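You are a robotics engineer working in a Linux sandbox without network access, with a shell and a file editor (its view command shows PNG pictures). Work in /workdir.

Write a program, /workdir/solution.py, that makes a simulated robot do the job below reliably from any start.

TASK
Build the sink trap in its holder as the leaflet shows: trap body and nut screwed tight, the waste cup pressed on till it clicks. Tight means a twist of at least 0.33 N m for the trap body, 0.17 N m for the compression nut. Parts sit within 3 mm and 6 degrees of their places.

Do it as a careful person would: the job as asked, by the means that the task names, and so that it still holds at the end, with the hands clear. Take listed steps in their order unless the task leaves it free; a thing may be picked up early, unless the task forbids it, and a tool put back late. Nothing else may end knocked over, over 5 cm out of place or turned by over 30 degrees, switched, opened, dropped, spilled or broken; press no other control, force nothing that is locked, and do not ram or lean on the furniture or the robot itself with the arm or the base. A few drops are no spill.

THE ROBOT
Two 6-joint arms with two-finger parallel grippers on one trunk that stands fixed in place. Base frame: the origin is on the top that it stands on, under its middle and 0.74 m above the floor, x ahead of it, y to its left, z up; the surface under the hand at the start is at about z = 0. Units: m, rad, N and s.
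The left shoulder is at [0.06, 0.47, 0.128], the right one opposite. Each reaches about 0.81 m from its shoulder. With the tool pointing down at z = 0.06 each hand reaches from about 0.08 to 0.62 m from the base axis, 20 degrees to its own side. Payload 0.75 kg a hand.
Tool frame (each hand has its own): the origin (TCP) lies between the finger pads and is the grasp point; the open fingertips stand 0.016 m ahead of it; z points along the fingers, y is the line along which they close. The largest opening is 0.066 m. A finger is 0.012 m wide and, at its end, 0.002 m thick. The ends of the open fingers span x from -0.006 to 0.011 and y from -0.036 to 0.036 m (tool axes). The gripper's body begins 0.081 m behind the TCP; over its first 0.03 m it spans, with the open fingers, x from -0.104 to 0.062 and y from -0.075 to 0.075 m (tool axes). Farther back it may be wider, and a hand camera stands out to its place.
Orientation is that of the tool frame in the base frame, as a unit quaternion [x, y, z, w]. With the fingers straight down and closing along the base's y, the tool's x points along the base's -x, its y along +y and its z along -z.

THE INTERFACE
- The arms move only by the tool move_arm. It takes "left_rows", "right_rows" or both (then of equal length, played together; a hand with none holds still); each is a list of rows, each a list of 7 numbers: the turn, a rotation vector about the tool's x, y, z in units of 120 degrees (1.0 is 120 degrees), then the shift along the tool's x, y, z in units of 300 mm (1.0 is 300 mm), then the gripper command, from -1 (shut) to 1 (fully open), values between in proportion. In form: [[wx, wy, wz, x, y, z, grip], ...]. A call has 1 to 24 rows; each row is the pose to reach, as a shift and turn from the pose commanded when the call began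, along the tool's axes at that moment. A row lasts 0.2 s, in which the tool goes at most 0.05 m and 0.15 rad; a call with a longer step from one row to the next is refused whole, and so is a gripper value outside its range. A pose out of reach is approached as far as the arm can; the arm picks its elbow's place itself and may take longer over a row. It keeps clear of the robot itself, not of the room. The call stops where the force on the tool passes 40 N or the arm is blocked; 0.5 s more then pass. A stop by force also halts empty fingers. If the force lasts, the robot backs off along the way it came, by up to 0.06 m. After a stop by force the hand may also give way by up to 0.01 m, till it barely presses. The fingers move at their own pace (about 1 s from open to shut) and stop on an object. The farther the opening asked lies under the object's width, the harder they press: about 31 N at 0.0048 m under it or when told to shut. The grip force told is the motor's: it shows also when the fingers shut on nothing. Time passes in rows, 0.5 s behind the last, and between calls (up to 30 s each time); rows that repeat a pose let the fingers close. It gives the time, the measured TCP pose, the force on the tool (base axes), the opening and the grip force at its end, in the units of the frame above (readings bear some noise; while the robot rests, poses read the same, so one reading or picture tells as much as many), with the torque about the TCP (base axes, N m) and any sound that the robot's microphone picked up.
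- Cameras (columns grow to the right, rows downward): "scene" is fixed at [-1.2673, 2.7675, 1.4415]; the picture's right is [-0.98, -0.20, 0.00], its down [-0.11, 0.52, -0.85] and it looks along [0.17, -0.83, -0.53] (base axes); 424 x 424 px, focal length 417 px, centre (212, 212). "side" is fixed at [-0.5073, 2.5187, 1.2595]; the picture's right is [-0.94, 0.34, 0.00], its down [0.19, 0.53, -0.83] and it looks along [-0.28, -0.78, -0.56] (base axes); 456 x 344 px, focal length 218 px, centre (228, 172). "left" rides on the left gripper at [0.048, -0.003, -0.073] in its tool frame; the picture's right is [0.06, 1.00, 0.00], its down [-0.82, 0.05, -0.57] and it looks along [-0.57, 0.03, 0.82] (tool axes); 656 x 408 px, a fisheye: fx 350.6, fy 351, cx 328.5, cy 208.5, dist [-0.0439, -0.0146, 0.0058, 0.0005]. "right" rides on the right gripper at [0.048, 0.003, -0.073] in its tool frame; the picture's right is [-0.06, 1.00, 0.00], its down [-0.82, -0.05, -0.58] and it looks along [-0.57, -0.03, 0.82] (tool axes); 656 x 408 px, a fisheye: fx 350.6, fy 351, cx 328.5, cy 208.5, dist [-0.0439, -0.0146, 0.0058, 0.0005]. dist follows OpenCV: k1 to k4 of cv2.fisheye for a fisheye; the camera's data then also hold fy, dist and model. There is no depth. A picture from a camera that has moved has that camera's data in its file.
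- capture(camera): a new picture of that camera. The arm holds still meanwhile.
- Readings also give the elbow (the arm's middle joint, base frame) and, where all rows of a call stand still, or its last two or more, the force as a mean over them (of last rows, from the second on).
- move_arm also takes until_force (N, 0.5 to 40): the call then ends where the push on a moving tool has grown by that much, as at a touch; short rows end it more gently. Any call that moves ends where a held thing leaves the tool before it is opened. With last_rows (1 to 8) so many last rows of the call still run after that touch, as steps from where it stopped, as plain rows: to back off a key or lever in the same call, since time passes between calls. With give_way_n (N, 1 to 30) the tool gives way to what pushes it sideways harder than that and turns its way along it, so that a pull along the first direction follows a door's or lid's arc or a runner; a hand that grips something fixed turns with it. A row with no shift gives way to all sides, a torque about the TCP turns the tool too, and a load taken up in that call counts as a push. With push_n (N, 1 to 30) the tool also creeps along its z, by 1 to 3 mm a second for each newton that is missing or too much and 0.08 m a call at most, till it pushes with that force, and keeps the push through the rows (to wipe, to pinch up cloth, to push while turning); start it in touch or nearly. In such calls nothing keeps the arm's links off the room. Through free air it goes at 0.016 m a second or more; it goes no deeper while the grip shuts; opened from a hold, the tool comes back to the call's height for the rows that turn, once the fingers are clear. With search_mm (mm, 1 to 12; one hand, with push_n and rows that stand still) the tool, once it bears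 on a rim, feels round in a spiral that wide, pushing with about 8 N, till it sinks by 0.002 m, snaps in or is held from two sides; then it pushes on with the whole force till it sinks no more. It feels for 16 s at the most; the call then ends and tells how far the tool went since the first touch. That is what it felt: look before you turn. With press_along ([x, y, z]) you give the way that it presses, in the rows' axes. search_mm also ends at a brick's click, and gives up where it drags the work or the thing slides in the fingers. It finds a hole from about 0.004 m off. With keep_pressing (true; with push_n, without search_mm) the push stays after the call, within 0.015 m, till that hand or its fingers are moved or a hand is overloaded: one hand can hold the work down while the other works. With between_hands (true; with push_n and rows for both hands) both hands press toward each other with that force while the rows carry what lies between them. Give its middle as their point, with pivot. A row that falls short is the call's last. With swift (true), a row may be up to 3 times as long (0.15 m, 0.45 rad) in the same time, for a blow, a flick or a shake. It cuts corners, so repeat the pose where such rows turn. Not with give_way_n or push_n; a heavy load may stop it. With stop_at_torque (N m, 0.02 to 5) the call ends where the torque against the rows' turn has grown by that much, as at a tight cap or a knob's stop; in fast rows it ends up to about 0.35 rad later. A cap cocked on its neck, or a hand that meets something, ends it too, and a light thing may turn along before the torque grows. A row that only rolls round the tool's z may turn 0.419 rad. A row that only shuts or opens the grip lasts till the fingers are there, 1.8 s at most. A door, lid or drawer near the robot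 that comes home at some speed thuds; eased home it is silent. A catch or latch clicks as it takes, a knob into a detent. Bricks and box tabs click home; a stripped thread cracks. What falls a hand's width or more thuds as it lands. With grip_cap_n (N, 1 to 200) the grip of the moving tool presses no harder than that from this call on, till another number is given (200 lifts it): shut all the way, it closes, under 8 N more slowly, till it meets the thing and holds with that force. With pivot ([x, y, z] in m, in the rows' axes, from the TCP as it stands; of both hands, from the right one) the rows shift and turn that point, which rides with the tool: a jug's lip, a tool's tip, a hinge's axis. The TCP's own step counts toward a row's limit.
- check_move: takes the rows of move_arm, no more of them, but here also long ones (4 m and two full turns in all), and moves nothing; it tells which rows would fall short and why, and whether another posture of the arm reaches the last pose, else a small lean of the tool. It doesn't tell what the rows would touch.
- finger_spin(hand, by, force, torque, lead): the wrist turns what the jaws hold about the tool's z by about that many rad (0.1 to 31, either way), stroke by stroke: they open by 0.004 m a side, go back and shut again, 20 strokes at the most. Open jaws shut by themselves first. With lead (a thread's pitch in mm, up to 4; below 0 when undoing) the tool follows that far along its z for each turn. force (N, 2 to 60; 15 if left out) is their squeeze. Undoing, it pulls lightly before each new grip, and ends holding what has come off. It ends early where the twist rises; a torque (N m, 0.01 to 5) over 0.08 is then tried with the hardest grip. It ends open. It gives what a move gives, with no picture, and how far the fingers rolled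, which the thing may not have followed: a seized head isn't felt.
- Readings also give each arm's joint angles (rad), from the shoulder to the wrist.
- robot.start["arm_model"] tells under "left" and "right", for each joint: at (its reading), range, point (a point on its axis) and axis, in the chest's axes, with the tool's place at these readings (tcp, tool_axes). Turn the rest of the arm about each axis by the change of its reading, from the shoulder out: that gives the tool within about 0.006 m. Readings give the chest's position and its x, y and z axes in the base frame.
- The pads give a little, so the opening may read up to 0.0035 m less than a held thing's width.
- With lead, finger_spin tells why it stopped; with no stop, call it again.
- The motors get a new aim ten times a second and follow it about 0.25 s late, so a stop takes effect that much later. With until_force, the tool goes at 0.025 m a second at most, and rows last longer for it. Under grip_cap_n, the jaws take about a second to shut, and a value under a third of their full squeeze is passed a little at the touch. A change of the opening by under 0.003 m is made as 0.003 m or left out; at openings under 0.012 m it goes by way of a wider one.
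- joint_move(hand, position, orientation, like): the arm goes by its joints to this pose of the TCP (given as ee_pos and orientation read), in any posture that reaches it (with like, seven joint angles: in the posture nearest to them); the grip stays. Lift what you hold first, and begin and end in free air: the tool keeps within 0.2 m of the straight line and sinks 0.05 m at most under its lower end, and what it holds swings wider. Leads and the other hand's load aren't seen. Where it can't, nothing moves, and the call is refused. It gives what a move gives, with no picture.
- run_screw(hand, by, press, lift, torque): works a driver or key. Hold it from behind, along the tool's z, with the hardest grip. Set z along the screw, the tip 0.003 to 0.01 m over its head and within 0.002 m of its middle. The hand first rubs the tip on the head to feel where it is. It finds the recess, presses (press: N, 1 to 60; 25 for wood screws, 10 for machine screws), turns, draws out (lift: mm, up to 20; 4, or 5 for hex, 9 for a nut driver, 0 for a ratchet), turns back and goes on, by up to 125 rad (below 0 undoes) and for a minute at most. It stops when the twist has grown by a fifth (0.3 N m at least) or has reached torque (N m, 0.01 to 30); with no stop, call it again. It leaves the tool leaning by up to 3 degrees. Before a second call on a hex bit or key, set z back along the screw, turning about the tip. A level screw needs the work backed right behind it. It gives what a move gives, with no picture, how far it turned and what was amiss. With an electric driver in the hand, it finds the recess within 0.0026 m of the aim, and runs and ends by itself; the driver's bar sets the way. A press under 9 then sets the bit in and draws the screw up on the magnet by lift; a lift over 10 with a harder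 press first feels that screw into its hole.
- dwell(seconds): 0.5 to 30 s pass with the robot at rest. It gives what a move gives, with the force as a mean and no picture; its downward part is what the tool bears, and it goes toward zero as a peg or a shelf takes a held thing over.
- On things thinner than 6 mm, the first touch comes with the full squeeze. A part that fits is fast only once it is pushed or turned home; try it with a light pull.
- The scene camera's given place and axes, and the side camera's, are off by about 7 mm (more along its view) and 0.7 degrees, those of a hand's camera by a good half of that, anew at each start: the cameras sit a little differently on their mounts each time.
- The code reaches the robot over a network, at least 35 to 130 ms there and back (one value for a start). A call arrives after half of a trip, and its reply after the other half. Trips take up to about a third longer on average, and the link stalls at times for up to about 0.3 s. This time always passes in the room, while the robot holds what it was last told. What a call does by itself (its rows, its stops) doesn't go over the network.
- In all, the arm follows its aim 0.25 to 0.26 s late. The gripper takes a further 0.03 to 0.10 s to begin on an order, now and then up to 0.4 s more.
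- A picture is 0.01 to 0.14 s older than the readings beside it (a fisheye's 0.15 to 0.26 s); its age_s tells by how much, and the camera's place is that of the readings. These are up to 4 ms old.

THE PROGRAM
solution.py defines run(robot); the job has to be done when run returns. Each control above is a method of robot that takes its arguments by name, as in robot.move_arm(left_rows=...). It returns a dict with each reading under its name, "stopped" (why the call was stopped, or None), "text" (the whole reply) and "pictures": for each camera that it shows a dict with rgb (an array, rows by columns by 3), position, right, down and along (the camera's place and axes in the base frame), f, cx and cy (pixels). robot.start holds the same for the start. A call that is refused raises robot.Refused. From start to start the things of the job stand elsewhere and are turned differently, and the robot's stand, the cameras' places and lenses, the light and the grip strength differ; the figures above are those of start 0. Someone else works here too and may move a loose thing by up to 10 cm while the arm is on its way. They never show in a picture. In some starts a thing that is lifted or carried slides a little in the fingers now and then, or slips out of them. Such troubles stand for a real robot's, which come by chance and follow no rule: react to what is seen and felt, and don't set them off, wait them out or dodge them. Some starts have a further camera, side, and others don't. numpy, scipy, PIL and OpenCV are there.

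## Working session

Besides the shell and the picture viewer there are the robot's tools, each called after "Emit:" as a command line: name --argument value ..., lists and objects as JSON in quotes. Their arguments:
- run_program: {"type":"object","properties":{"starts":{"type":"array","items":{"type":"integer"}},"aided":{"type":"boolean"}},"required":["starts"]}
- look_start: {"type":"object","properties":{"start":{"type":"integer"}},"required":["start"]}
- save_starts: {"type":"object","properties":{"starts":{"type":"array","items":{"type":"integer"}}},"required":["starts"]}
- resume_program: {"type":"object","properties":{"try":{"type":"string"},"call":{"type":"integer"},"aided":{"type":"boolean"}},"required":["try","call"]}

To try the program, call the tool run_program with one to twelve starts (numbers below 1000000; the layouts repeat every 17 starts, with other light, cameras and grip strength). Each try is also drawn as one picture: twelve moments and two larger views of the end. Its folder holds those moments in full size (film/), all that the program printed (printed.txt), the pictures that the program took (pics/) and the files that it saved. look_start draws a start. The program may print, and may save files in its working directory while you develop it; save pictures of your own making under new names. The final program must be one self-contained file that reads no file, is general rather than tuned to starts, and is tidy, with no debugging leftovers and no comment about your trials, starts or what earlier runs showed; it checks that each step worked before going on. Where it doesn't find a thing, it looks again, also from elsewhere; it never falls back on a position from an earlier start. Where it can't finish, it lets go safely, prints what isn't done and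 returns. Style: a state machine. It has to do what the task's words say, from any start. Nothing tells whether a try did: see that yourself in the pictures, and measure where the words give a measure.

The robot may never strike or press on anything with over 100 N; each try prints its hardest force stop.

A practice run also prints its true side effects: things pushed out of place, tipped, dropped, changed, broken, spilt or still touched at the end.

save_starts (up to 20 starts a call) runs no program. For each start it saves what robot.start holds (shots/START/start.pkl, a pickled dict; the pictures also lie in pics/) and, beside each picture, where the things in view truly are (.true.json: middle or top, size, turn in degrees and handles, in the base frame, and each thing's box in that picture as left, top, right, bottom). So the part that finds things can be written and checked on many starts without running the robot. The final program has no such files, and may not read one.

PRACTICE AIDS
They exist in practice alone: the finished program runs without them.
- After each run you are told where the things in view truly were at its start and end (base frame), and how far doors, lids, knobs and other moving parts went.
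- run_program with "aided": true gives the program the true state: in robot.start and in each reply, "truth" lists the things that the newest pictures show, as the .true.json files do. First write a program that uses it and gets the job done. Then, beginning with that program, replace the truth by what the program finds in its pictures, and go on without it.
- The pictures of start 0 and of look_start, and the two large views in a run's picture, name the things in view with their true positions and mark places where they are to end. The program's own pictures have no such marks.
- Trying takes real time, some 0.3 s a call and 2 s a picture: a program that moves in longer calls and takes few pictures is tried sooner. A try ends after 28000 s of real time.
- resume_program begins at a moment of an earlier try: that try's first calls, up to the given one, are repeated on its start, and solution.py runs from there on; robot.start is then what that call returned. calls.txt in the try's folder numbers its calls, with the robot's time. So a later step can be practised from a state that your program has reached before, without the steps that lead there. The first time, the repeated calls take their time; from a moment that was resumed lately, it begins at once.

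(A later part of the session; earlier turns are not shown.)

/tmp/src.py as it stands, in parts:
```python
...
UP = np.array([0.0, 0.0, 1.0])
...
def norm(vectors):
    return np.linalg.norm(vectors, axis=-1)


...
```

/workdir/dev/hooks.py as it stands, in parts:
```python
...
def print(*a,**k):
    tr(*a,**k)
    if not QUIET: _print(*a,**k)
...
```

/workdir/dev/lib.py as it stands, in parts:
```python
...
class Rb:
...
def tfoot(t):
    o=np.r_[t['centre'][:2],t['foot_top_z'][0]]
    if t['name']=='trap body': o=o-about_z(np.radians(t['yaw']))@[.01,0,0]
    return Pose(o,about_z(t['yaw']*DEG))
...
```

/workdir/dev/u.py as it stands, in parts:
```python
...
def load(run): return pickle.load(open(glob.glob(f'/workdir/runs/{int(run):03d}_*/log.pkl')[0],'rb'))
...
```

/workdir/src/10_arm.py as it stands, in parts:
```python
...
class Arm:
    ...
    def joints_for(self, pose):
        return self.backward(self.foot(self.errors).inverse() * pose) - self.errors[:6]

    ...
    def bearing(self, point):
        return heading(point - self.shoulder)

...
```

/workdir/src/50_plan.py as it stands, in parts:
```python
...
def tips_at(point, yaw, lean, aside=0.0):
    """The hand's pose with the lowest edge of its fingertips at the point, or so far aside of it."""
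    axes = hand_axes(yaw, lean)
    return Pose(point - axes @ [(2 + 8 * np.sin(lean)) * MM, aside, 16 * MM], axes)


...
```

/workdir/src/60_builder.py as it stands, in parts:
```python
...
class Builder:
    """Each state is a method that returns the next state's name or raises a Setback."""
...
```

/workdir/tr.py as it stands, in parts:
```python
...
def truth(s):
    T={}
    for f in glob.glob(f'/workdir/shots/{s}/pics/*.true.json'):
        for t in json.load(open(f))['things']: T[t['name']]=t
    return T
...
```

```bash
cd /workdir && cat src/20_shapes.py src/30_vision.py src/40_calib.py
```

```text
# ------------------------------------------------------------------ shapes

RAY_STEPS = np.r_[np.arange(0.8, 10, 0.8), np.arange(10, 110, 1.6)] * MM


class Solid:
    """A section (r, z in mm, anticlockwise) swept round an axis, smoothly or in six flats.

    `edges` lists for points on its edges: the place, the direction and the two faces' normals.
    """

    def __init__(self, section, hexagonal=False, frame=Pose()):
        self.hexagonal, self.frame = hexagonal, frame
        section = np.array(section, float)
        raster = np.zeros((320, 180), np.uint8)
        cv2.fillPoly(raster, [np.round((section + [0, 1]) * 64).astype(np.int32)], 1, shift=4)
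        self.raster = cv2.erode(raster, np.ones((3, 3), np.uint8), borderType=cv2.BORDER_REPLICATE)
        corners = np.insert(section, 1, 0, axis=1) * MM
        runs = np.roll(corners, -1, axis=0) - corners
        normals = unit(np.cross([0, 1, 0], runs))
        edges = []
        for corner, run, before, after in zip(corners, runs, np.roll(normals, 1, axis=0), normals):
            if corner[0] == 0:
                continue
            sides = 6 if hexagonal else max(int(2.5 * corner[0] / MM), 16)
            half = np.tan(np.pi / sides)
            level = [[corner + [0, share * half * corner[0], 0], [0, 1, 0], before, after]
                     for share in (np.linspace(-0.8, 0.8, 10) if hexagonal else [0]) if before @ run < 0]
            count = int(abs(run[2]) / (3 * MM))
            upright = [[point + [0, half * point[0], 0], unit(run), after, about_z(2 * np.pi / sides) @ after]
                       for point in (corner + run * (index + 0.5) / count for index in range(count))]
            edges += [np.reshape(level + upright, (-1, 4, 3)) @ (frame.R @ about_z(2 * np.pi * side / sides)).T
                      for side in range(sides)]
        self.edges = np.vstack(edges)
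        self.edges[:, 0] += frame.p

    def holds(self, points):
        points = self.frame.inward(points) * (4 / MM)
        radius = np.hypot(points[..., 0], points[..., 1])
        if self.hexagonal:
            radius *= np.cos(wrap(np.arctan2(points[..., 1], points[..., 0]), 60 * DEG))
        rows = np.clip(points[..., 2] + 4.5, 0, self.raster.shape[0] - 1).astype(int)
        return self.raster[rows, np.minimum(radius + 0.5, self.raster.shape[1] - 1).astype(int)] > 0


@dataclass(eq=False)
class Shape:
    name: str
    tint: str           # the colour channel in which it stands out
    levels: tuple       # heights at which its foot usually stands, mm
    marks: list         # circles to search for: r (below 0 for a hole) and z, mm
    solids: list
    period: float = 0   # the turn after which it looks the same; 0 if round

    def __post_init__(self):
        self.edges = np.vstack([solid.edges for solid in self.solids])
        self.height = self.edges[:, 0, 2].max()
        self.radius = norm(self.edges[:, 0, :2]).max()
        self.crown = self.marks[0][1] * MM * UP

    def hides(self, points, eye, steps=RAY_STEPS):
        rays = points[:, None] + unit(eye - points)[:, None] * steps[:, None]
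        return np.any([solid.holds(rays).any(axis=1) for solid in self.solids], axis=0)

    def outline(self, eye):
        """Edge points seen from the eye, their directions, and the way in which the tint falls.

        Light parts show their shading; the others only stand out against what lies behind them.
        """
        points, along, first, second = self.edges.transpose(1, 0, 2)
        facing = [np.sum((eye - points) * normals, axis=1) > 0 for normals in (first, second)]
        contour = facing[0] != facing[1]
        drop = (first - second)[:, 2:]
        shaded = self.tint == "light"
        seen = contour | (facing[0] & (abs(drop[:, 0]) > 0.8) & shaded)
        seen[seen] = ~self.hides(points[seen], eye, RAY_STEPS if shaded else np.r_[RAY_STEPS, -RAY_STEPS])
        out = np.where(contour[:, None], first + second, (second - first) * drop)
        return points[seen], along[seen], out[seen]


def ring(inner, outer, top, bottom=0):
    return [(inner, bottom), (outer, bottom), (outer, top), (inner, top)]


HOLDER = Shape("trap holder", "blue", (0,), [(40, 39), (40, 24), (-28, 39), (-26, 24)],
               [Solid([(25, 24), (38.2, 24), (38.2, 39), (26.9, 39), (25, 36)], hexagonal=True)], 60 * DEG)
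BOWL = Shape("trap bowl", "light", (4,), [(24, 61), (-20.4, 61)],
             [Solid([(0, 15.8), (29, 15.8), (29, 45.3), (24, 45.3), (24, 60.7), (22.3, 62.4), (20.5, 61), (20.5, 18),
                     (0, 18)]),
              Solid(ring(0, 24.3, 16), hexagonal=True)], 60 * DEG)
CATCHER = Shape("sediment catcher", "green", (4,), [(19.2, 15), (19.2, 0), (6.3, 58.5)],
                [Solid([(0, 0), (19.2, 0), (19.2, 15), (17.1, 15), (17.1, 2), (2.5, 2), (2.5, 45), (6.3, 45),
                        (6.3, 58.5), (0, 58.5)])])
BOWL_SEAL = Shape("bowl seal", "dark", (12,), [(28.7, 2.5), (-24.1, 2.5)], [Solid(ring(24.3, 28.5, 4.4, 0.4))])
BODY = Shape("trap body", "light", (4, 0), [(20.6, 67.2), (-16.45, 67.2)],
             [Solid([(25, 0), (29, 0), (29, 17.8), (25, 17.8), (25, 52), (20.6, 52), (20.6, 66.4), (18.6, 68),
                     (16.5, 66.4), (16.5, 38), (13.5, 38), (13.5, 35), (20, 35), (20, 16), (25, 16)]),
              Solid([(13.5, 22), (16, 22), (16, 41), (17, 41), (17, 49), (13.5, 49)],
                    frame=Pose([0, 0, 36 * MM], about_y(90 * DEG)))], 360 * DEG)
PIPE = Shape("inlet pipe", "light", (4,), [(15.8, 72.8), (-13.4, 72.8)],
             [Solid([(13.6, 0), (16, 0), (16, 71.7), (14.8, 73), (13.6, 73)])])
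PIPE_SEAL = Shape("pipe seal", "red", (12,), [(20.8, 4), (-16.4, 4)], [Solid(ring(16.8, 20.3, 7.8, 0.2))])
THRUST_RING = Shape("thrust ring", "blue", (12,), [(20.6, 2.5), (-16.6, 2.5)], [Solid(ring(16.8, 20.3, 4.8, 0.2))])
NUT = Shape("compression nut", "light", (4, 0), [(25.5, 27), (-16.65, 27)],
            [Solid([(21, 0), (26.2, 0), (26.1, 25.5), (24.5, 27.5), (16.8, 27.5), (17.3, 25), (21, 25)])])
CUP = Shape("waste cup", "light", (4,), [(29.4, 38.5), (-12, 21)],
            [Solid([(16.5, 0), (20, 0), (20, 16.3), (28.6, 16.3), (28.6, 36), (29.5, 38.4), (28.6, 39), (26.2, 38.7),
                    (24.9, 37), (24.9, 21), (11.8, 21), (11.8, 16.3), (16.5, 16.3)])])
STRAINER = Shape("strainer basket", "light", (4,), [(24, 15), (-21.6, 15), (6.4, 30.5)],
                 [Solid([(0, 0), (24, 0), (24, 14.6), (22.2, 14.6), (22.2, 2), (2.5, 2), (2.5, 19), (6.5, 19),
                         (6.4, 30.3), (0, 31)])])
SHAPES = [HOLDER, BOWL, CATCHER, BOWL_SEAL, BODY, PIPE, PIPE_SEAL, THRUST_RING, NUT, CUP, STRAINER]


class Fingers:
    """The fingers as their hand's camera sees them, in the tool's frame (mm, y from the pad outward)."""

    CORNERS = np.array([(-33, 8.8, -71), (-19.75, 5.1, -35), (-1.18, -0.12, 15.9), (8.57, -0.13, 15.9),
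                        (8.57, 2.1, 15.9), (14.14, 14.4, -12), (17.5, 21, -26), (25, 30, -28), (25, 90, -30),
                        (25, 90, -71)])
    tint = "dark"

    def __init__(self, gap):
        self.sides = [(self.CORNERS * MM + [0, gap / 2, 0]) * [1, side, 1] for side in (1, -1)]

    def borders(self):
        return [np.vstack([np.linspace(a, b, 8) for a, b in zip(corners, np.roll(corners, -1, axis=0))])
                for corners in self.sides]

    def outline(self, eye):
        edges = []
        for corners in self.sides:
            middle = corners[1:6].mean(axis=0)
            for first, count in ((1, 25), (2, 10), (4, 20)):
                start, end = corners[first:first + 2]
                edges += [(point, unit(end - start), point - middle)
                          for point in np.linspace(start, end, count + 2)[1:-1]]
        return np.array(edges).transpose(1, 0, 2)


# ------------------------------------------------------------------ vision

TINTS = {
    "light": lambda r, g, b: np.minimum(r, b),
    "dark": lambda r, g, b: -(r + g + b) / 3,
    "red": lambda r, g, b: r - g,
    "green": lambda r, g, b: g - r,
    "blue": lambda r, g, b: b - r,
    "any": lambda r, g, b: np.dstack([r, g, b]),
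}
TABLE_MIDDLE, TABLE_SPAN = np.array([0.3, 0.05, 0.0]), 0.55
FAINT = 3.0     # grey levels per pixel at which an edge counts by half


def sample(image, pixels):
    shape = pixels.shape[:-1] + image.shape[2:]
    if not pixels.size:
        return np.zeros(shape)
    spots = pixels.reshape(len(pixels), -1, 2).astype(np.float32)
    return cv2.remap(image, spots, None, cv2.INTER_LINEAR).reshape(shape)


class View:
    """A hand camera's picture with the readings that go with it."""

    def __init__(self, arm, picture, close_up=False):
        self.arm, self.picture, self.close_up = arm, picture, close_up
        self.reading = stated_camera(picture) * arm.stated_mount.inverse()
        self.joints, self.gap = arm.joints, arm.gap
        self.gradients = {}
        self.update()

    def camera_for(self, errors):
        return self.arm.true_pose(self.reading, self.joints, errors) * self.arm.mount_for(errors)

    def update(self):
        """Takes over the arm's latest calibration."""
        self.camera = self.camera_for(self.arm.errors)
        free = np.zeros(self.picture["rgb"].shape[:2], np.uint8)
        cv2.circle(free, (int(self.picture["cx"]), int(self.picture["cy"])), 340, 1, -1)
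        for border in Fingers(self.gap).borders():
            cv2.fillPoly(free, [np.round(self.pixels(self.arm.mount.inward(border))).astype(np.int32)], 0)
        self.free = cv2.erode(free, np.ones((9, 9), np.uint8), borderValue=0)

    def from_hand(self):
        """The same view with the tool's frame in place of the base frame."""
        view = copy(self)
        view.camera = self.arm.mount
        return view

    def pixels(self, rays):
        lens = self.picture
        off_axis = np.hypot(rays[..., 0], rays[..., 1]) + 1e-12
        angle = np.arctan2(off_axis, rays[..., 2])
        bent = angle * np.polyval(np.r_[lens["dist"][::-1], 1], np.minimum(angle, 1.4) ** 2)
        return (rays[..., :2] * (bent / off_axis)[..., None] * [lens["f"], lens["fy"]]
                + [lens["cx"] - 0.5, lens["cy"] - 0.5])

    def project(self, points):
        return self.pixels(self.camera.inward(points))

    def shows(self, points):
        return sample(self.free, self.project(points)) > 0

    def tinted(self, tint):
        return TINTS[tint](*cv2.split(self.picture["rgb"].astype(np.float32)))

    def slope(self, tint, pixels, normals, blur):
        if (tint, blur) not in self.gradients:
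            image = cv2.GaussianBlur(self.tinted(tint), (0, 0), blur) * max(blur, 1)
            self.gradients[tint, blur] = np.gradient(image, axis=(1, 0))
        slopes = np.stack([sample(part, pixels) for part in self.gradients[tint, blur]], axis=-1)
        return np.sum(slopes * (normals[..., None, :] if tint == "any" else normals), axis=-1)

    def fall(self, tint, pixels, normals, blur=0.8):
        """How steeply the tint falls along the normals.  In a close-up any edge may be a light part's."""
        fall = -self.slope(tint, pixels, normals, blur)
        if tint == "light" and self.close_up:
            return 0.2 * fall + 0.8 * norm(self.slope("any", pixels, normals, blur)) / np.sqrt(3)
        return fall

    def outline(self, shape, pose, screens=()):
        """The shape's edge points that neither fingers nor screens hide, and their normals in the picture."""
        points, along, out = shape.outline(pose.inward(self.camera.p))
        points, along, out = pose.outward(points), along @ pose.R.T, out @ pose.R.T
        seen = self.shows(points)
        for screen, place in screens:
            seen &= ~screen.hides(place.inward(points), place.inward(self.camera.p))
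        points, along, out = points[seen], along[seen], out[seen]
        pixels = self.project(points)
        normals = unit(self.project(points + 1e-5 * along) - pixels) @ [[0, 1], [-1, 0]]
        outward = np.sum((self.project(points + 1e-5 * out) - pixels) * normals, axis=1)
        return points, normals * np.sign(outward)[:, None]

    def match(self, tint, points, normals, reach):
        """For each point the offset (pixels) to the likeliest edge within reach, and a weight."""
        offsets = np.arange(-reach - 1, reach + 1.1, 0.5)
        spots = self.project(points)[:, None] + normals[:, None] * offsets[:, None]
        fall = self.fall(tint, spots, normals[:, None])
        before, here, after = fall[:, :-4], fall[:, 2:-2], fall[:, 4:]
        peaks = np.where((here >= fall[:, 1:-3]) & (here >= fall[:, 3:-1]), np.maximum(here, 0), 0)
        best = np.arange(len(points)), np.argmax(peaks * np.exp(-1.5 * (offsets[2:-2] / reach) ** 2), axis=1)
        fine = (after - before)[best] / np.maximum(4 * here - 2 * before - 2 * after, 1e-6)[best]
        return offsets[2:-2][best[1]] + np.clip(fine, -0.5, 0.5), peaks[best] ** 2 / (peaks[best] ** 2 + FAINT ** 2)


@dataclass
class Fit:
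    pose: Pose
    support: float      # the share of the outline in sight that lies on an edge
    count: int          # points of the outline in sight


def doubt(across, up, tilt, yaw):
    """A spread for `fit`, from mm and degrees."""
    return np.r_[np.array([across, across, up]) * MM, np.array([tilt, tilt, yaw]) * DEG]


def fit(views, shape, pose, spread, reaches=(6, 4, 3, 2, 2), screens=()):
    """Draws the shape's outline onto the edges in the views; spread is the doubt in the first pose."""
    start, support = pose, np.zeros(0)
    for reach in reaches:
        matrix = np.diag(1 / np.square(spread))
        pull = matrix @ start.twist_from(pose)
        support = np.zeros(0)
        for view in views:
            points, normals = view.outline(shape, pose, screens)
            offsets, weights = view.match(shape.tint, points, normals, reach)
            moved = view.project(points[:, None] + 1e-5 * np.eye(3)) - view.project(points)[:, None]
            slopes = np.sum(moved * normals[:, None], axis=2) / 1e-5
            slopes = np.c_[slopes, np.cross(points - pose.p, slopes)]
            weights = weights / (1 + (2.5 * offsets / reach) ** 2)
            matrix += (slopes.T * weights) @ slopes
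            pull += (slopes.T * weights) @ offsets
            support = np.r_[support, weights]
        pose = pose.nudged(np.linalg.solve(matrix, pull))
    return Fit(pose, support.sum() / max(len(support), 1), len(support))


def contrast(views, shape, pose, blur, screens=()):
    """How well the shape's outline agrees with the views, from -1 to 1."""
    falls = np.zeros(1)
    for view in views:
        points, normals = view.outline(shape, pose, screens)
        falls = np.r_[falls, view.fall(shape.tint, view.project(points), normals, blur)]
    return np.mean(falls / (abs(falls) + 2 * FAINT))


def best_turn(views, shape, pose, screens=()):
    """The pose turned about its axis to where the outline agrees best with the views."""
    poses = [pose * Pose(R=about_z(angle)) for angle in np.arange(0, shape.period, 6 * DEG)] or [pose]
    return max(poses, key=lambda turned: contrast(views, shape, turned, 1.5, screens))


def best_shift(views, shape, pose, shifts, blur, screens=()):
    """The pose shifted to where the outline agrees best with the views, and that agreement (-1 to 1)."""
    scores, count = np.zeros(len(shifts)), 1
    for view in views:
        points, normals = view.outline(shape, pose, screens)
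        falls = view.fall(shape.tint, view.project(points + shifts[:, None]), normals, blur)
        scores += np.sum(falls / (abs(falls) + 2 * FAINT), axis=1)
        count += len(points)
    return pose.shifted(shifts[np.argmax(scores)]), scores.max() / count


def lattice(*spans, step):
    """Shifts that fill a box of the given half widths."""
    axes = [np.arange(-round(span / step), round(span / step) + 1) * step for span in spans]
    return np.stack(np.meshgrid(*axes), axis=-1).reshape(-1, len(spans))


def search(views, shape, centre, span, level, cell=1.25 * MM):
    """Maps how well the shape's marks agree with the views for each place of its foot round the centre."""
    coarse = int(span / cell / 4) + 1
    ticks = (np.arange(8 * coarse) - 4 * coarse + 0.5) * cell
    places = np.dstack(np.meshgrid(centre[0] + ticks, centre[1] + ticks, [level]))
    scores = np.zeros(places.shape[:2], np.float32)
    for height in {z for _, z in shape.marks}:
        plane = cv2.resize(places, (coarse, coarse), interpolation=cv2.INTER_AREA) + height * MM * UP
        field, total = np.zeros((2,) + scores.shape, np.float32), 0.3
        for view in views:
            nearness = np.minimum(0.3 / norm(plane - view.camera.p), 1) ** 4
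            layers = cv2.resize(np.dstack([view.project(plane), nearness]).astype(np.float32), scores.shape)
            image = cv2.GaussianBlur(sample(view.tinted(shape.tint), layers[..., :2]), (0, 0), 0.6)
            weight = sample(view.free, layers[..., :2]) * layers[..., 2]
            slope = np.array(np.gradient(image)[::-1])
            field += slope * (weight / (np.hypot(*slope) + 2 * FAINT))
            total = total + weight
        size = int(shape.radius / cell) + 3
        spokes = np.array(np.mgrid[-size:size + 1, -size:size + 1][::-1]) * cell
        distance = np.hypot(*spokes) + 1e-9
        kernel = 0
        for radius in (r * MM for r, z in shape.marks if z == height):
            band = np.exp(-((distance - abs(radius)) / cell) ** 2)
            kernel = kernel - np.sign(radius) * spokes / distance * band / band.sum()
        scores += sum(cv2.filter2D(layer / total, -1, weights, borderType=cv2.BORDER_CONSTANT)
                      for layer, weights in zip(field, kernel))
    return places.reshape(-1, 3), scores.ravel() / len(shape.marks)


def neighbours(shape, place, places):
    return [(other, spot) for other, spot in places.items() if other is not shape and norm((spot.p - place.p)[:2]) < 0.13]


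def vacant(spots, shape, places):
    """Which spots no other shape takes up."""
    return np.all([norm((spots - place.p)[:, :2]) > 0.03 for other, place in places.items() if other is not shape],
                  axis=0)


def find(views, shape, centre, span, places, levels=None):
    """The best fit of the upright shape within span of the centre, or None."""
    fits = []
    for level in levels or shape.levels:
        spots, scores = search(views, shape, centre, span + shape.radius, level * MM)
        scores *= vacant(spots, shape, places)
        for _ in range(2):
            pose = Pose(spots[np.argmax(scores)])
            if scores.max() > 0.15:
                near = [view for view in views if norm(view.camera.p - pose.p) < 0.38]
                screens = neighbours(shape, pose, places)
                pose = best_turn(near, shape, pose, screens)
                fits.append(fit(near, shape, pose, doubt(3, 3, 0.01, 5 if shape.period else 0.01), screens=screens))
            scores *= norm(spots - pose.p) > 0.02
    best = max(fits, key=lambda found: found.support, default=None)
    return best if best and best.support > 0.35 and best.count > 40 else None


def seek(views, shape, pose, across, up, tilt=0.01, screens=()):
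    """The best fit of the shape within so many mm of the pose."""
    shifts = lattice(across * MM, across * MM, up * MM, step=MM)
    pose, _ = best_shift(views, shape, pose, shifts, 1.5, screens)
    return fit(views, shape, pose, doubt(2, min(up, 2) + 0.01, tilt, 3 if shape.period else 0.01), screens=screens)


def find_in_hand(view, shape, expected):
    """The best fit in the tool's frame of a part that may have slid or swung between the pads."""
    view, pad = view.from_hand(), Pose([0, 0, 0.012])
    shifts = lattice(9 * MM, 0, 9 * MM, step=0.7 * MM) + 5 * MM * UP
    guesses = [best_shift([view], shape, pad * Pose(R=about_y(angle)) * pad.inverse() * expected, shifts, 2)
               for angle in np.arange(-24, 25, 4) * DEG]
    starts = [expected] + [pose for pose, _ in sorted(guesses, key=lambda guess: -guess[1])[:3]]
    return max((fit([view], shape, pose, doubt(3, 3, 5, 5), (8, 5, 3, 2, 2)) for pose in starts),
               key=lambda found: found.support)


# ------------------------------------------------------------- calibration

def calibrate_mount(arm, views):
    """Finds the camera's place on the hand from the fingers, which stay sharp in the mean of all views."""
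    view = views[0].from_hand()
    view.picture = dict(view.picture, rgb=np.mean([other.picture["rgb"] for other in views], axis=0))
    view.gradients, view.free = {}, np.ones_like(view.free)
    fingers = Fingers(view.gap)
    pose, _ = best_shift([view], fingers, Pose(), lattice(*[12 * MM] * 3, step=MM), blur=3)
    found = fit([view], fingers, pose, doubt(5, 5, 0.5, 0.5), reaches=(8, 6, 4, 3, 2, 2))
    arm.seen_mount = found.pose.inverse() * arm.mount
    arm.errors[12:] = 0
    for other in views:
        other.update()
    return found


def rough_sightings(views):
    """Each view's best match for each shape, where several views roughly agree on its place."""
    sightings, places = [], {}
    for shape in (HOLDER, PIPE_SEAL, THRUST_RING, CATCHER, BOWL_SEAL, STRAINER, CUP, BOWL):
        hits = []
        for view in views:
            ahead = view.camera.p + 0.2 * view.camera.R[:, 2]
            spots, scores = search([view], shape, ahead, 0.22, shape.levels[0] * MM, cell=1.7 * MM)
            scores *= vacant(spots, shape, places)
            hits.append((view, spots[np.argmax(scores)], scores.max()))
        _, spots, scores = map(np.array, zip(*hits))
        near = norm(spots[:, None] - spots) < 0.05
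        agreed = near[np.argmax(near @ scores ** 4)]
        agreed &= scores > 0.6 * scores[agreed].max()
        places[shape] = Pose(spots[agreed].mean(axis=0))
        sightings += [(view, shape, view.project(spot + shape.crown))
                      for (view, spot, _), kept in zip(hits, agreed) if kept]
    return sightings, places


def fine_sightings(views, places, reaches):
    sightings = []
    for view in views:
        for shape, place in places.items():
            crown = place.outward(shape.crown)
            if norm(crown - view.camera.p) < 0.42 and view.shows(crown[None])[0]:
                found = fit([view], shape, place, doubt(5, 1, 0.01, 0.01), reaches, neighbours(shape, place, places))
                if found.support > 0.45 and found.count > 50:
                    sightings.append((view, shape, view.project(found.pose.outward(shape.crown))))
    return sightings


def adjust(arms, sightings, places, scatter):
    """Solves for the arms' errors and the shapes' places; returns the sightings' misses in pixels."""
    shapes = list(places)
    by_view = {}
    for view, shape, pixel in sightings:
        by_view.setdefault(view, []).append(np.r_[shapes.index(shape), pixel])
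    by_view = {view: np.array(rows) for view, rows in by_view.items()}
    crowns = np.array([shape.crown for shape in shapes])
    levels = np.array([np.mean(shape.levels) for shape in shapes]) * MM
    slack = np.array([np.std(shape.levels) + 0.3 for shape in shapes]) * MM

    def unpack(values):
        errors, feet = np.split(values, [len(arms) * len(Arm.SPREAD)])
        return dict(zip(arms, errors.reshape(len(arms), -1) * Arm.SPREAD)), feet.reshape(-1, 3) * 0.01

    def misses(values):
        errors, feet = unpack(values)
        return np.vstack([view.pixels(view.camera_for(errors[view.arm]).inward((feet + crowns)[rows[:, 0].astype(int)]))
                          - rows[:, 1:] for view, rows in by_view.items()])

    def residuals(values):
        miss = misses(values) / scatter
        size = norm(miss)[:, None] / 2 + 1e-9
        return np.r_[(miss * np.sqrt(np.log1p(size ** 2)) / size).ravel(),
                     values[:-3 * len(shapes)], (unpack(values)[1][:, 2] - levels) / slack, (values - first) / 100]

    first = np.concatenate([arm.errors / Arm.SPREAD for arm in arms] + [places[shape].p / 0.01 for shape in shapes])
    best = least_squares(residuals, first, ftol=1e-3, max_nfev=12).x
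    errors, feet = unpack(best)
    for arm in arms:
        arm.errors = errors[arm]
    for shape, foot in zip(shapes, feet):
        places[shape] = Pose(foot, places[shape].R)
    return norm(misses(best))


def calibrate(arms, views):
    """Calibrates the arms on the views; returns the places of the shapes that they show."""
    for arm in arms:
        calibrate_mount(arm, [view for view in views if view.arm is arm])
    sightings, places = rough_sightings(views)
    for scatter, reaches in ((3, (8, 5, 3, 2)), (1, (3, 2, 2)), (0.4, None)):
        misses = adjust(arms, sightings, places, scatter)
        for view in views:
            view.update()
        if scatter == 1:
            for shape in SHAPES:
                centre, span = (places[shape].p, 0.06) if shape in places else (TABLE_MIDDLE, TABLE_SPAN)
                found = find(views, shape, centre, span, places)
                tr(shape.name, found and '%.2f'%found.support, end='; ')
                if found:
                    places[shape] = found.pose
        if reaches:
            sightings = fine_sightings(views, places, reaches)
    tr(len(misses), np.percentile(misses, [50, 80, 100]))
    return places
```

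```bash
cd /workdir && cat mk.py c.sh s.sh t.sh tr.py; ls dev runs | head -120; cat dev/lib.py dev/p1.py
```

```text
#!/usr/bin/env python3
# usage: mk.py [from=RUN:tag] [stop=tag] [exp=file] [loud=1] | final
import sys,glob,re
o=dict(a.split('=') if '=' in a else (a,1) for a in sys.argv[1:])
src=''.join(open(f).read() for f in sorted(glob.glob('/workdir/src/*.py')))
if 'final' not in o:
    res=None
    if 'from' in o:
        r,t=o['from'].split(':')
        if t.isdigit():
            import pickle
            d=glob.glob(f'/workdir/runs/{r}*/')[0]; f=open(d+'views.pkl','rb')
            while (v:=pickle.load(f))['n']!=int(t): pass
            pickle.dump(dict(v,state=o.get('state')),open(f'/workdir/dev/ck_{r}_{t}.pkl','wb'))
        c=[f'/workdir/dev/ck_{r}_{t}.pkl'] if t.isdigit() else sorted(glob.glob(f'/workdir/runs/{r}*/ck/*_{t}.pkl')+glob.glob(f'/workdir/runs/{r}*/ck/{t}.pkl'),key=lambda p:int(p.split('/')[-1].split('_')[0])); res=c[0]; print('resume',res)
    B=src[src.index('class Builder'):]
    states=sorted(set(n for n in re.findall(r'"(\w+)"',B) if f'    def {n}(self):' in B))
    src+=f"\nRESUME={res!r}; STOP={o.get('stop')!r}; STATES={states}; QUIET={'loud' not in o}\n"+open('/workdir/dev/hooks.py').read()
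    if 'exp' in o: src+=open(o['exp']).read()
else:
    src=''.join(l for l in src.splitlines(True) if not l.strip().startswith('tr('))
compile(src,'s','exec'); open('/workdir/solution.py','w').write(src)
#!/bin/bash
# c.sh RUN [regex of steps] : compact trace
python3 - "$@" <<'P'
import sys,glob,re
pat=sys.argv[2] if len(sys.argv)>2 else '.'
drop=sys.argv[3] if len(sys.argv)>3 else 'zzz'
for f in sorted(glob.glob(f'/workdir/runs/{sys.argv[1]}*/trace.txt')):
    print('\n#####',f.split('/')[-2],end=''); cur=None; L=[l.strip() for l in open(f)]
    for i,l in enumerate(L):
        if l.startswith(('s ','view ')): continue
        m=re.match(r'== (\d+)(\w+) call (\d+)',l)
        if m:
            if m[1]!=cur and re.fullmatch(pat,m[1]): print(f'\n[{m[1]}]',end='')
            cur=m[1]; l=f'{m[2][:3].upper()}{m[3]}'
        if l.startswith('tighten'): w=l.split(); l=w[3]
        if l.startswith('held'):
            w=l.replace('[',' ').replace(']',' ').split(); t=[float(x) for x in w[3:9]]
            if max(map(abs,t[:3]))<1.7 and max(map(abs,t[3:5]))<3: l='h'+w[2].lstrip('0')
        if cur and re.fullmatch(pat,cur) and not re.match(drop,l):
            l=re.sub(r'\[[^\]]*\]',lambda m:'['+' '.join('%g'%round(float(x),1) for x in m[0][1:-1].split())+']' if re.fullmatch(r'[-\d\. e\[\]+]+',m[0]) else m[0],l)
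            print(' '+re.sub(r'\b0\.','.',l)[:200].replace('; the commanded pose is now the measured one',''),end='')
print()
P
#!/bin/bash
# s.sh RUNDIR from to : step lines between calls
awk -v a=$2 -v b=$3 '{n=($1=="s"||$1=="view")?$2:($1=="=="?$4:n)} n>=a&&n<=b&&$1!="tighten"' /workdir/runs/$1/trace.txt | sed 's/  */ /g; s/\[ /[/g; s/ \]/]/g; s/\b0\././g' | cut -c1-${4:-150}
#!/bin/bash
# t.sh RUN [keep last n step lines] : trace with runs of step lines cut
python3 - "$@" <<'P'
import sys,glob
n=int(sys.argv[2]) if len(sys.argv)>2 else 1
for f in sorted(glob.glob(f'/workdir/runs/{sys.argv[1]}*/trace.txt')):
    buf=[]
    for l in list(open(f))+['']:
        if l.startswith('      s '): buf.append(l.strip()); continue
        for b in buf[-n:] if n else []: print('  ',' '.join(b.split()))
        buf=[]; print(l.rstrip()[:330].replace(', ',',').replace('0.','.'))
P
import json,glob,pickle,numpy as np
from scipy.spatial.transform import Rotation as Ro
def truth(s):
    T={}
    for f in glob.glob(f'/workdir/shots/{s}/pics/*.true.json'):
        for t in json.load(open(f))['things']: T[t['name']]=t
    return T
if __name__=='__main__':
  A=[truth(s) for s in range(17)]
  names=sorted(set(n for T in A for n in T))
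  print(names)
  for n in names:
    print(n, A[0].get(n,{}).get('size'))
    print('   ',' '.join(f"({T[n]['centre'][0]:.2f},{T[n]['centre'][1]:.2f},{T[n]['foot_top_z'][0]*1000:.0f},{T[n]['yaw']:.0f})" if n in T and 'yaw' in T[n] else '-' for T in A))
    print('   ',set(str(T[n].get('size')) for T in A if n in T))
  print([ (s,t) for s,T in enumerate(A) for t in T.values() if 'size' not in t][:3])
  for s in range(17):
    d=pickle.load(open(f'shots/{s}/start.pkl','rb'))
    o=[]
    for h in ('left','right'):
        p=d['pictures'][h]; R=Ro.from_quat(d[h+'_orientation']).as_matrix()
        o+=[np.round(d[h+'_ee_pos'],2),(R.T@(p['position']-d[h+'_ee_pos'])).round(3),(R.T@p['along']).round(2)]
    print(s,*o,p['f'],p['cx'],p['cy'],len(d['pictures']))
dev:
ba.py
base0.py
c1.py
c2.py
c3.py
c4.py
ck_016_206.pkl
ck_016_269.pkl
e1.py
e2.py
e3.py
f1.py
f2.py
g1.py
hooks.py
k0.py
lib.py
p1.py
poses2.pkl
ref.py
show.py
survey_run.py
t1.py
t2.py
t3.py
tv.py
u.py
v1.py
x1.py
z1.py

runs:
002_start3
003_start0
004_start0
005_start0
006_start0
007_start0
008_start1
008_start2
008_start4
008_start6
009_start20
009_start25
009_start26
009_start27
009_start28
009_start32
010_start0
010_start1
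011_start0
012_start0
013_start0
014_start0
015_start0
016_start0
017_start0
018_start0
019_start0
019_start11
019_start2
020_start0
021_start0
021_start11
021_start8
import glob,time
from u import *
exec(compile(''.join(open(f).read() for f in sorted(glob.glob('/workdir/src/*.py'))),'src','exec'))
open('/tmp/src.py','w').write(''.join(open(f).read() for f in sorted(glob.glob('/workdir/src/*.py'))))
class Rb:
    def __init__(s,st): s.start=st
BY={s.name:s for s in SHAPES}
def tfoot(t):
    o=np.r_[t['centre'][:2],t['foot_top_z'][0]]
    if t['name']=='trap body': o=o-about_z(np.radians(t['yaw']))@[.01,0,0]
    return Pose(o,about_z(t['yaw']*DEG))
def survey(path):
    st,L=pickle.load(open(path,'rb')); rb=Rb(st); A={h:Arm(rb,h) for h in('left','right')}; V=[]
    for tag,h,rep,p,tr in L:
        A[h].reply=rep; V.append(View(A[h],p))
    return A,V
def over(v,items,k=2,mask=True):
    im=cv2.resize(v.picture['rgb'].astype(np.uint8),None,fx=k,fy=k,interpolation=cv2.INTER_CUBIC)
    if mask:
        cs,_=cv2.findContours(cv2.resize(v.free,None,fx=k,fy=k),cv2.RETR_LIST,cv2.CHAIN_APPROX_NONE); cv2.drawContours(im,cs,-1,(0,255,255))
    for sh,po in items:
        P,N=v.outline(sh,po,[i for i in items if i[0] is not sh and hasattr(i[0],'hides')])
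        o,w=v.match(sh.tint,P,N,2); w=w/(1+(1.25*o)**2)
        for u,ww in zip(v.project(P),w): cv2.circle(im,tuple(np.round((u+.5)*k-.5).astype(int).tolist()),1 if k>1 else 0,(0,255,0) if ww>.5 else (255,0,255),-1)
    return im
SURV=sorted(glob.glob('/workdir/runs/00[89]_*/log.pkl'))
def _dec(x,A):
    if not isinstance(x,tuple): return x
    return {'#P':lambda:Pose(x[1],x[2]),'#S':lambda:BY[x[1]],'#A':lambda:A[x[1]],'#D':lambda:{_dec(k,A):_dec(v,A) for k,v in x[1]},'#L':lambda:[_dec(v,A) for v in x[1]]}[x[0]]()
def restore(ck):
    B=Builder(Rb(ck['start'])); A={a.name:a for a in B.arms}
    for k,v in ck['B'].items():
        try: setattr(B,k,_dec(v,A))
        except AttributeError: pass
    for h in A:
        for k,v in ck['A'][h].items(): setattr(A[h],k,_dec(v,A))
    return B,A
def views(run,sel=None):
    out=[]
    for path in sorted(glob.glob(f'/workdir/runs/{run}*/views.pkl')):
        f=open(path,'rb')
        while 1:
            try: d=pickle.load(f)
            except EOFError: break
            if sel and not (sel(d) if callable(sel) else d['n'] in sel or d['tag'] in sel): continue
            B,A=restore(d); v=View(A[d['arm']],d['pic'],d.get('close',False)); v.B=B; v.n=d['n']; v.tag=d['tag']; v.run=path.split('/')[-2]; v.T={t['name']:t for t in d['truth'] or []}; out.append(v)
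    return out
def moves(run):
    f=open(glob.glob(f'/workdir/runs/{run}*/moves.pkl')[0],'rb'); L=[]
    while 1:
        try: L.append(pickle.load(f))
        except EOFError: break
    return {k:np.array([d[k] for d in L]) for k in L[0]}
from lib import *
st=pickle.load(open('/workdir/shots/0/start.pkl','rb'))
for s in range(17):
    T=truth(s); B=Builder(Rb(st)); B.places={BY[n]:tfoot(t) for n,t in T.items() if n in BY}
    out=[];t0=time.time()
    for k,step in enumerate(STEPS):
        B.done=k
        if step.shape in B.places:
            p=B.places[step.shape].p; a=min(B.arms,key=lambda a:norm(p-a.shoulder))
            vs=[plan_view(a,p+step.shape.height/2*UP,.18,sw,B.places) for sw in(-28,28)]
            d=''.join('!' if v is None else '+' if norm((v*a.mount).p-p)>.23 else '' for v in vs)
            try:
                arm,g=plan_grasp(B.arms,step,B.places)
                d+='%s%d/%d/%d'%(arm.name[0],round(180-g.tilt/DEG),round(wrap(heading(g.R[:,1])-np.pi/2-arm.bearing(p))/DEG),min(99,clearance(g,step.opening,B.places,step.shape)/MM))
                if step.wall: d+='b%d'%(np.arcsin(abs(g.R[0,1]))/DEG)
            except Setback as e: d+='NONE'
            out.append(d)
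        B.places[step.shape]=Pose(B.on_axis(step.rest))
        top=B.on_axis(max(step.seat+step.shape.height/MM,step.entry))
        if any(plan_view(arm,top,.17,sw,B.places) is None for sw in(-28,28)): out.append('NOVIEW')
        if step.torque or step.shape is CUP:
            a,ps=plan_stroke(B.arms,B.on_axis(step.rest+step.tips),B.places,(192,144,96,64) if step.torque else (0,)); out.append('[%s%d:%d]'%(a.name[0],round(180-ps[0].tilt/DEG),len(ps)))
    print(s,*out,'%.0fs'%(time.time()-t0))
```

```bash
cd /workdir && cat dev/hooks.py dev/show.py dev/tv.py dev/u.py; cd dev; OMP_NUM_THREADS=1 python3 p1.py
```

```text
# ======== dev hooks
import pickle,os,sys,traceback
np.set_printoptions(precision=2,suppress=True,linewidth=200)
_BY={s.name:s for s in SHAPES}
def _enc(x):
    if isinstance(x,Pose): return ('#P',x.p,x.R)
    if isinstance(x,Shape): return ('#S',x.name)
    if isinstance(x,Arm): return ('#A',x.name)
    if isinstance(x,dict): return ('#D',[(_enc(k),_enc(v)) for k,v in x.items()])
    if isinstance(x,(list,tuple)): return ('#L',[_enc(v) for v in x])
    if isinstance(x,View): return None
    return x
def _dec(x,A):
    if not isinstance(x,tuple): return x
    return {'#P':lambda:Pose(x[1],x[2]),'#S':lambda:_BY[x[1]],'#A':lambda:A[x[1]],'#D':lambda:{_dec(k,A):_dec(v,A) for k,v in x[1]},'#L':lambda:[_dec(v,A) for v in x[1]]}[x[0]]()
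_TR=open('trace.txt','w'); _print=print
def tr(*a,**k): _print(*a,file=_TR,flush=True,**k)
def print(*a,**k):
    tr(*a,**k)
    if not QUIET: _print(*a,**k)
class _Proxy:
    def __init__(s,r,n,start): s.r=r; s.n=n; s.start=start; s.truth=None; s.clock=0
    def __getattr__(s,k):
        f=getattr(s.r,k)
        if k=='Refused': return f
        def g(**kw):
            s.n+=1; rep=f(**kw); s.clock=rep.get('clock',s.clock)
            if k=='capture': s.truth=rep.get('truth')
            else:
                extra=[l for l in rep['text'].split('\n') if not l.startswith(('left_','right_','left joints','right joints','clock','chest','hardest','stops so'))]
                if extra: tr('   #%d %s:'%(s.n,k),' | '.join(extra)[:600])
            rep.pop('truth',None)
            return rep
        return g
def run(robot):
    ck=pickle.load(open(RESUME,'rb')) if RESUME else None
    start=ck['start'] if ck else {k:v for k,v in robot.start.items() if k!='pictures'}
    if not ck: start['pictures']={h:{k:v for k,v in robot.start['pictures'][h].items() if k!='rgb'} for h in('left','right')}
    rb=_Proxy(robot,ck['n'] if ck else 0,start); B=Builder(rb); A={a.name:a for a in B.arms}; tag=['']
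    os.makedirs('ck',exist_ok=True); VF=open('views.pkl','wb')
    def dump(): return dict(n=rb.n,start=start,B={k:_enc(v) for k,v in B.__dict__.items() if k!='robot' and not callable(v)},A={h:{k:_enc(v) for k,v in a.__dict__.items() if k!='robot'} for h,a in A.items()})
    if ck:
        for k,v in ck['B'].items(): setattr(B,k,_dec(v,A))
        for h in A:
            for k,v in ck['A'][h].items(): setattr(A[h],k,_dec(v,A))
    look,step=Arm.look,Arm.step
    def look2(a,*r,**k):
        v=look(a,*r,**k); pickle.dump(dict(dump(),tag=tag[0],arm=a.name,pic=v.picture,truth=rb.truth,close=v.close_up),VF); VF.flush()
        if rb.truth and B.done<len(STEPS) and B.places:
            tr('   view',rb.n,[(t['name'][-6:],t['centre'][:2],t['foot_top_z'],t['tilt'],t.get('yaw')) for t in rb.truth if t['name'] in(B.step.shape.name,B.step.onto.name)])
        else: tr('   view',rb.n)
        return v
    def step2(a,goal,frame,*r,**k):
        e=step(a,goal,frame,*r,**k); tr('      s',rb.n,(e/MM).round(1),((a.pose*frame).twist_from(goal)[3:]/DEG).round(1),a.read('wrist_force')); return e
    Arm.look,Arm.step=look2,step2
    play=Arm.play; MF=open('moves.pkl','wb')
    def play2(a,c,**k):
        r=play(a,c,**k); pickle.dump(dict(n=rb.n,t=rb.clock,tag=tag[0],arm=a.name,rows=len(c),qc=a.backward(a.command),q=a.backward(a.reading),qj=a.joints,p=a.pose.p,F=a.read('wrist_force'),T=a.read('wrist_torque'),gap=a.gap,drag=a.drag),MF); MF.flush(); return r
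    Arm.play=play2
    class Stop(BaseException): pass
    def wrapst(name):
        f=getattr(B,name)
        def g():
            tag[0]=f'{B.done}{name}'; tr(f'== {tag[0]} call {rb.n} t {rb.clock}')
            pickle.dump(dict(dump(),state=name),open(f'ck/{rb.n}_{tag[0]}.pkl','wb'))
            if tag[0]==STOP or name==STOP: raise Stop()
            return f()
        g.__name__=name; setattr(B,name,g)
    for name in STATES: wrapst(name)
    try:
        if 'experiment' in globals(): experiment(B,rb)
        elif ck: B.run(ck['state'])
        else: B.run()
    except Stop: pass
    except Exception: _print(traceback.format_exc()[-400:]); tr(traceback.format_exc())
    _print('END',tag[0],rb.n)
# show.py RUN n|tag ... [raw] [k=..] [c=cols] [full]
from lib import *
a=sys.argv[2:]; o=dict(x.split('=') for x in a if '=' in x); k=float(o.get('k',1))
sel=[int(x) if x.isdigit() else x for x in a]
for x in a:
    if '-' in x: sel+=list(range(int(x.split('-')[0]),int(x.split('-')[1])+1))
ims=[]
for v in views(sys.argv[1],sel):
    P=dict(v.B.places)
    if v.B.held is not None and v.B.done<len(STEPS) and v.arm.opening<.01: P[v.B.step.shape]=v.arm.pose*v.B.held
    im=over(v,[] if 'raw' in a else list(P.items()),k,mask=False)[::-1,::-1]
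    if 'full' not in a: im=im[:,int(130*k):int(526*k)]
    ims.append(lab(im,f'{v.n} {v.tag}'))
grid(ims,int(o.get('c',min(len(ims),1990//ims[0].shape[1]))))
# tv.py RUN sel... : truth at views
from lib import *
a=sys.argv[2:]; names=[x for x in a if x.isalpha()]; sel=[]
for x in a:
    if '-' in x: sel+=list(range(int(x.split('-')[0]),int(x.split('-')[1])+1))
    elif x.isdigit(): sel.append(int(x))
for v in views(sys.argv[1],sel):
    print(v.n,v.tag,*['%s(%d,%d,%d-%d t%d y%d)'%(n[-6:],t['centre'][0]*1e3,t['centre'][1]*1e3,t['foot_top_z'][0]*1e3,t['foot_top_z'][1]*1e3,t['tilt'],t.get('yaw',0)) for n,t in v.T.items() if any(n.replace(' ','').endswith(k) for k in names)])
import pickle,cv2,numpy as np,sys,glob,json,os
sys.path.insert(0,'/workdir');sys.path.insert(0,'/workdir/dev')
from tr import truth
from scipy.spatial.transform import Rotation as Ro
from scipy.optimize import least_squares
np.set_printoptions(precision=4,suppress=True,linewidth=200)
def load(run): return pickle.load(open(glob.glob(f'/workdir/runs/{int(run):03d}_*/log.pkl')[0],'rb'))
def pic(r): return list(r['pictures'].values())[0]
def grid(ims,n,path='/tmp/a.png'):
    ims=list(ims)
    while len(ims)%n: ims.append(np.zeros_like(ims[0]))
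    cv2.imwrite(path,np.vstack([np.hstack(ims[i:i+n]) for i in range(0,len(ims),n)])[:,:,::-1])
def lab(im,t):
    im=np.ascontiguousarray(im); cv2.putText(im,t,(3,14),0,.45,(255,255,0),1); return im
def plot(series,w=480,h=320,title=''):
    im=np.full((h,w,3),255,np.uint8); A=np.vstack([np.c_[x,y] for x,y in series]); lo,hi=A.min(0),A.max(0); d=np.maximum(hi-lo,1e-9)
    C=[(220,0,0),(0,140,0),(0,0,230),(200,120,0),(150,0,150),(0,150,150)]
    f=lambda P:np.round(np.c_[45+(P[:,0]-lo[0])/d[0]*(w-55),h-20-(P[:,1]-lo[1])/d[1]*(h-45)]).astype(np.int32)
    for t in np.linspace(0,1,5):
        p=f(np.array([lo+d*t]))[0].tolist(); cv2.line(im,(45,p[1]),(w,p[1]),(225,225,225)); cv2.line(im,(p[0],20),(p[0],h-20),(225,225,225))
        cv2.putText(im,'%.4g'%(lo+d*t)[1],(0,p[1]+4),0,.38,(0,0,0)); cv2.putText(im,'%.4g'%(lo+d*t)[0],(p[0]-25,h-5),0,.38,(0,0,0))
    for i,(x,y) in enumerate(series):
        P=f(np.c_[x,y]); cv2.polylines(im,[P],False,C[i%6],1,cv2.LINE_AA); [cv2.circle(im,tuple(p.tolist()),2,C[i%6],-1) for p in P]
    cv2.putText(im,title,(50,14),0,.45,(0,0,0)); return im
0 l0/15/27 l0/-45/25 l0/30/37b10 l0/0/99 [l0:25] r25/0/40 r25/-30/34b23 r25/-45/51b18 r25/-75/43 [l0:25] r30/-30/30 [l0:1] r30/-45/38 1s
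1 l0/-60/33 l5/-30/28 l0/45/60b11 l5/-45/99 [r0:25] r0/45/37 r0/-30/30b18 r5/105/45b11 r35/-135/31 [r0:25] +r20/-45/22 [r0:1] r5/-45/27 1s
2 l0/15/27 l0/15/24 l0/15/37b19 l0/0/99 [l0:25] r35/0/37 r35/-30/28b16 r35/-45/29b10 r35/-60/41 [l0:25] r40/-30/22 [l5:1] r40/-30/31 1s
3 l0/-75/29 l0/-45/34 l0/75/25b28 l5/-75/99 [l10:25] r15/0/30 r15/-45/26b15 r15/-60/28b12 r20/-105/27 [l10:25] r20/-45/38 [l0:1] r25/-75/43 1s
4 l0/-60/35 l0/-45/31 l0/30/71b15 l0/0/99 [l0:25] r5/30/24 r5/-30/28b16 r5/-45/64b11 r35/-135/40 [l0:25] +r5/60/15 [l0:1] +r10/-105/29 1s
5 l0/15/26 l0/30/25 l0/30/28b10 l0/0/99 [l0:25] r25/0/40 r25/-30/35b22 r25/-45/27b17 r25/-105/41 [l0:25] r25/-30/32 [l0:1] r30/-45/36 1s
6 l0/0/27 l0/-15/25 l0/30/37b9 l0/0/99 [l0:25] r20/0/41 r20/-30/38b21 r20/-45/57b16 r30/135/26 [l0:25] r25/-30/34 [l0:1] r25/-45/35 1s
7 l0/-75/27 l0/-45/42 l0/30/32b22 l0/30/99 [l0:25] r5/45/41 r10/-45/26b9 r5/-45/30b23 r15/135/20 [l0:25] +r20/-60/27 [l5:1] r15/-90/37 1s
8 l0/-60/29 l5/-45/39 l0/30/50b16 l10/0/99 [r5:13] r15/-15/26 r15/-30/34b19 r15/-45/25b16 r20/-105/25 [r5:13] +r20/-60/23 [r10:1] r20/-60/26 1s
9 l0/15/27 l0/-30/32 l0/30/60b10 l0/0/99 [l0:25] r25/0/40 r25/-30/25b21 r25/-45/40b15 r25/90/28 [l0:25] r25/-15/27 [l0:1] r30/-30/29 1s
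10 l0/-60/32 l0/-45/41 l0/30/37b22 l15/-90/99 [l0:25] r10/-30/27 r10/-45/26b11 r35/-105/30 [l0:25] +r20/-60/24 [l0:1] r15/-90/36 1s
11 l0/-45/25 l0/-30/30 l0/45/37b14 l10/-105/99 [l0:13] r0/45/40 r0/-30/30b21 r0/-60/39b4 r50/-105/21 [l0:13] +r0/60/16 [r0:1] r0/-60/31 1s
12 l0/15/32 l0/0/31 l0/30/59b21 l5/0/99 [r0:25] r0/45/39 r0/-30/30b10 r0/-30/59b20 r30/-135/47 [r0:25] r0/60/16 [r0:1] +r5/-105/27 2s
13 l0/-75/32 l0/-60/41 l0/0/24b33 l0/0/99 [l0:25] r25/0/41 r25/-30/33b18 r25/-45/42b12 r25/-60/47 [l0:25] r30/-30/26 [l0:1] r30/-30/24 1s
14 l0/-75/30 l0/-45/25 l0/30/70b9 l0/0/99 [l0:25] r25/0/40 r25/-30/34b23 r25/-45/36b18 r25/-90/41 [l0:25] r25/-30/30 [l0:1] r30/-45/38 1s
15 l5/15/30 l5/-30/25 l0/30/37b11 l10/0/99 [l5:13] r20/0/32 r20/-30/26b12 r20/-30/57b22 r30/-135/47 [l10:13] +r25/-45/18 [l15:1] r30/-60/28 1s
16 l0/-60/32 l5/-45/41 l0/30/40b17 l5/0/99 [r0:25] r0/45/26 r0/-30/30b13 r0/-45/32b11 r5/90/17 [r0:25] +r0/60/16 [r0:1] r5/-45/26 1s
```

View /workdir/start0/pics/000_scene.png

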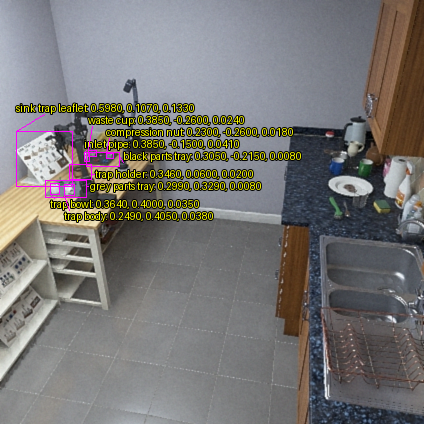

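```bash
cd /workdir/dev && cat > /tmp/q.py <<'E'
from lib import *
st=pickle.load(open('/workdir/shots/0/start.pkl','rb'))
m=st['arm_model']['right']
for k in m: print(k,np.array(m[k]).round(3).tolist())
B=Builder(Rb(st)); a=B.arms[1]
for s in range(17):
    T=truth(s); o=[]
    for n in('compression nut','waste cup','strainer basket','trap holder'):
        if n in T:
            p=tfoot(T[n]).p; o.append('%s (%.3f,%.3f) r%.3f'%(n[-4:],p[0],p[1],norm((p-a.shoulder)[:2])))
    p=tfoot(T['compression nut']).p+.007*UP
    q=a.joints_for(tips_at(p,a.bearing(p),0))
    print(s,*o,(q).round(2))
E
PYTHONPATH=. python3 /tmp/q.py; ../c.sh 021_start11 '7' | cut -c1-2500
```

```text
##### 021_start11
[7] LOC571 locate .71 320 [.8 .1 -.3 0 -0 -0] 0 PIC575 pick right lean 45 .7 140 [-.1 -1.2 0] #579 move_arm: right hand out of reach, approached as far as the arm can: row 2 (row 2: the arm would meet the robot's body; short by .021 m and .0 rad) compression nut, pick: out of reach REC579 LOC581 #584 move_arm: right hand out of reach, approached as far as the arm can: row 10 (row 10: the arm would meet the robot's body; short by .011 m and .14 rad) compression nut, locate: out of reach REC584 LOC586 #589 move_arm: right hand out of reach, approached as far as the arm can: row 10 (row 10: the arm would meet the robot's body; short by .005 m and .087 rad) compression nut, locate: out of reach REC589 LOC591 locate .7 318 [.1 .1 -.2 -0 -0 -0] 0 PIC595 pick right lean 45 .59 141 [-.1 -1.7 0] #599 move_arm: right hand out of reach, approached as far as the arm can: row 1 (row 1: the arm would meet the robot's body; short by .004 m and .0 rad) compression nut, pick: out of reach REC599 #601 move_arm: right hand out of reach, approached as far as the arm can: row 1 (row 1: the arm would meet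 the robot's body; short by .007 m and .0 rad) compression nut, recover: out of reach REC601 #603 move_arm: right hand out of reach, approached as far as the arm can: row 2 (row 2: the arm would meet the robot's body; short by .011 m and .0 rad) compression nut, recover: out of reach REC603 #605 move_arm: right hand out of reach, approached as far as the arm can: row 1 (row 1: the arm would meet the robot's body; short by .01 m and .0 rad) compression nut, recover: out of reach REC605 #607 move_arm: right hand out of reach, approached as far as the arm can: row 1 (row 1: the arm would meet the robot's body; short by .004 m and .0 rad) compression nut, recover: out of reach REC607 LOC609 locate .65 319 [-.3 -.3 .9 0 -0 -0] 0 PIC613 pick right lean 45 .73 141 [-0 -.2 0] #617 move_arm: right hand out of reach, approached as far as the arm can: row 2 (row 2: the arm would meet the robot's body; short by .015 m and .0 rad) compression nut, pick: out of reach REC617 #619 move_arm: right hand out of reach, approached as far as the arm can: row 1 (row 1: the arm would meet the robot's body; short by .008 m and .0 rad) compression nut, recover: out of reach GIV619 #621 move_arm: right hand out of reach, approached as far as the arm can: row 1 (row 1: the arm would meet the robot's body; short by .007 m and .0 rad) compression nut, give_up: out of reach Not done: compression nut, waste cTraceback (most recent call last):
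  File "/tmp/q.py", line 1, in <module>
    from lib import *
  File "/workdir/dev/lib.py", line 2, in <module>
    from u import *
  File "/workdir/dev/u.py", line 1, in <module>
    import pickle,cv2,numpy as np,sys,glob,json,os
ModuleNotFoundError: No module named 'cv2'
```

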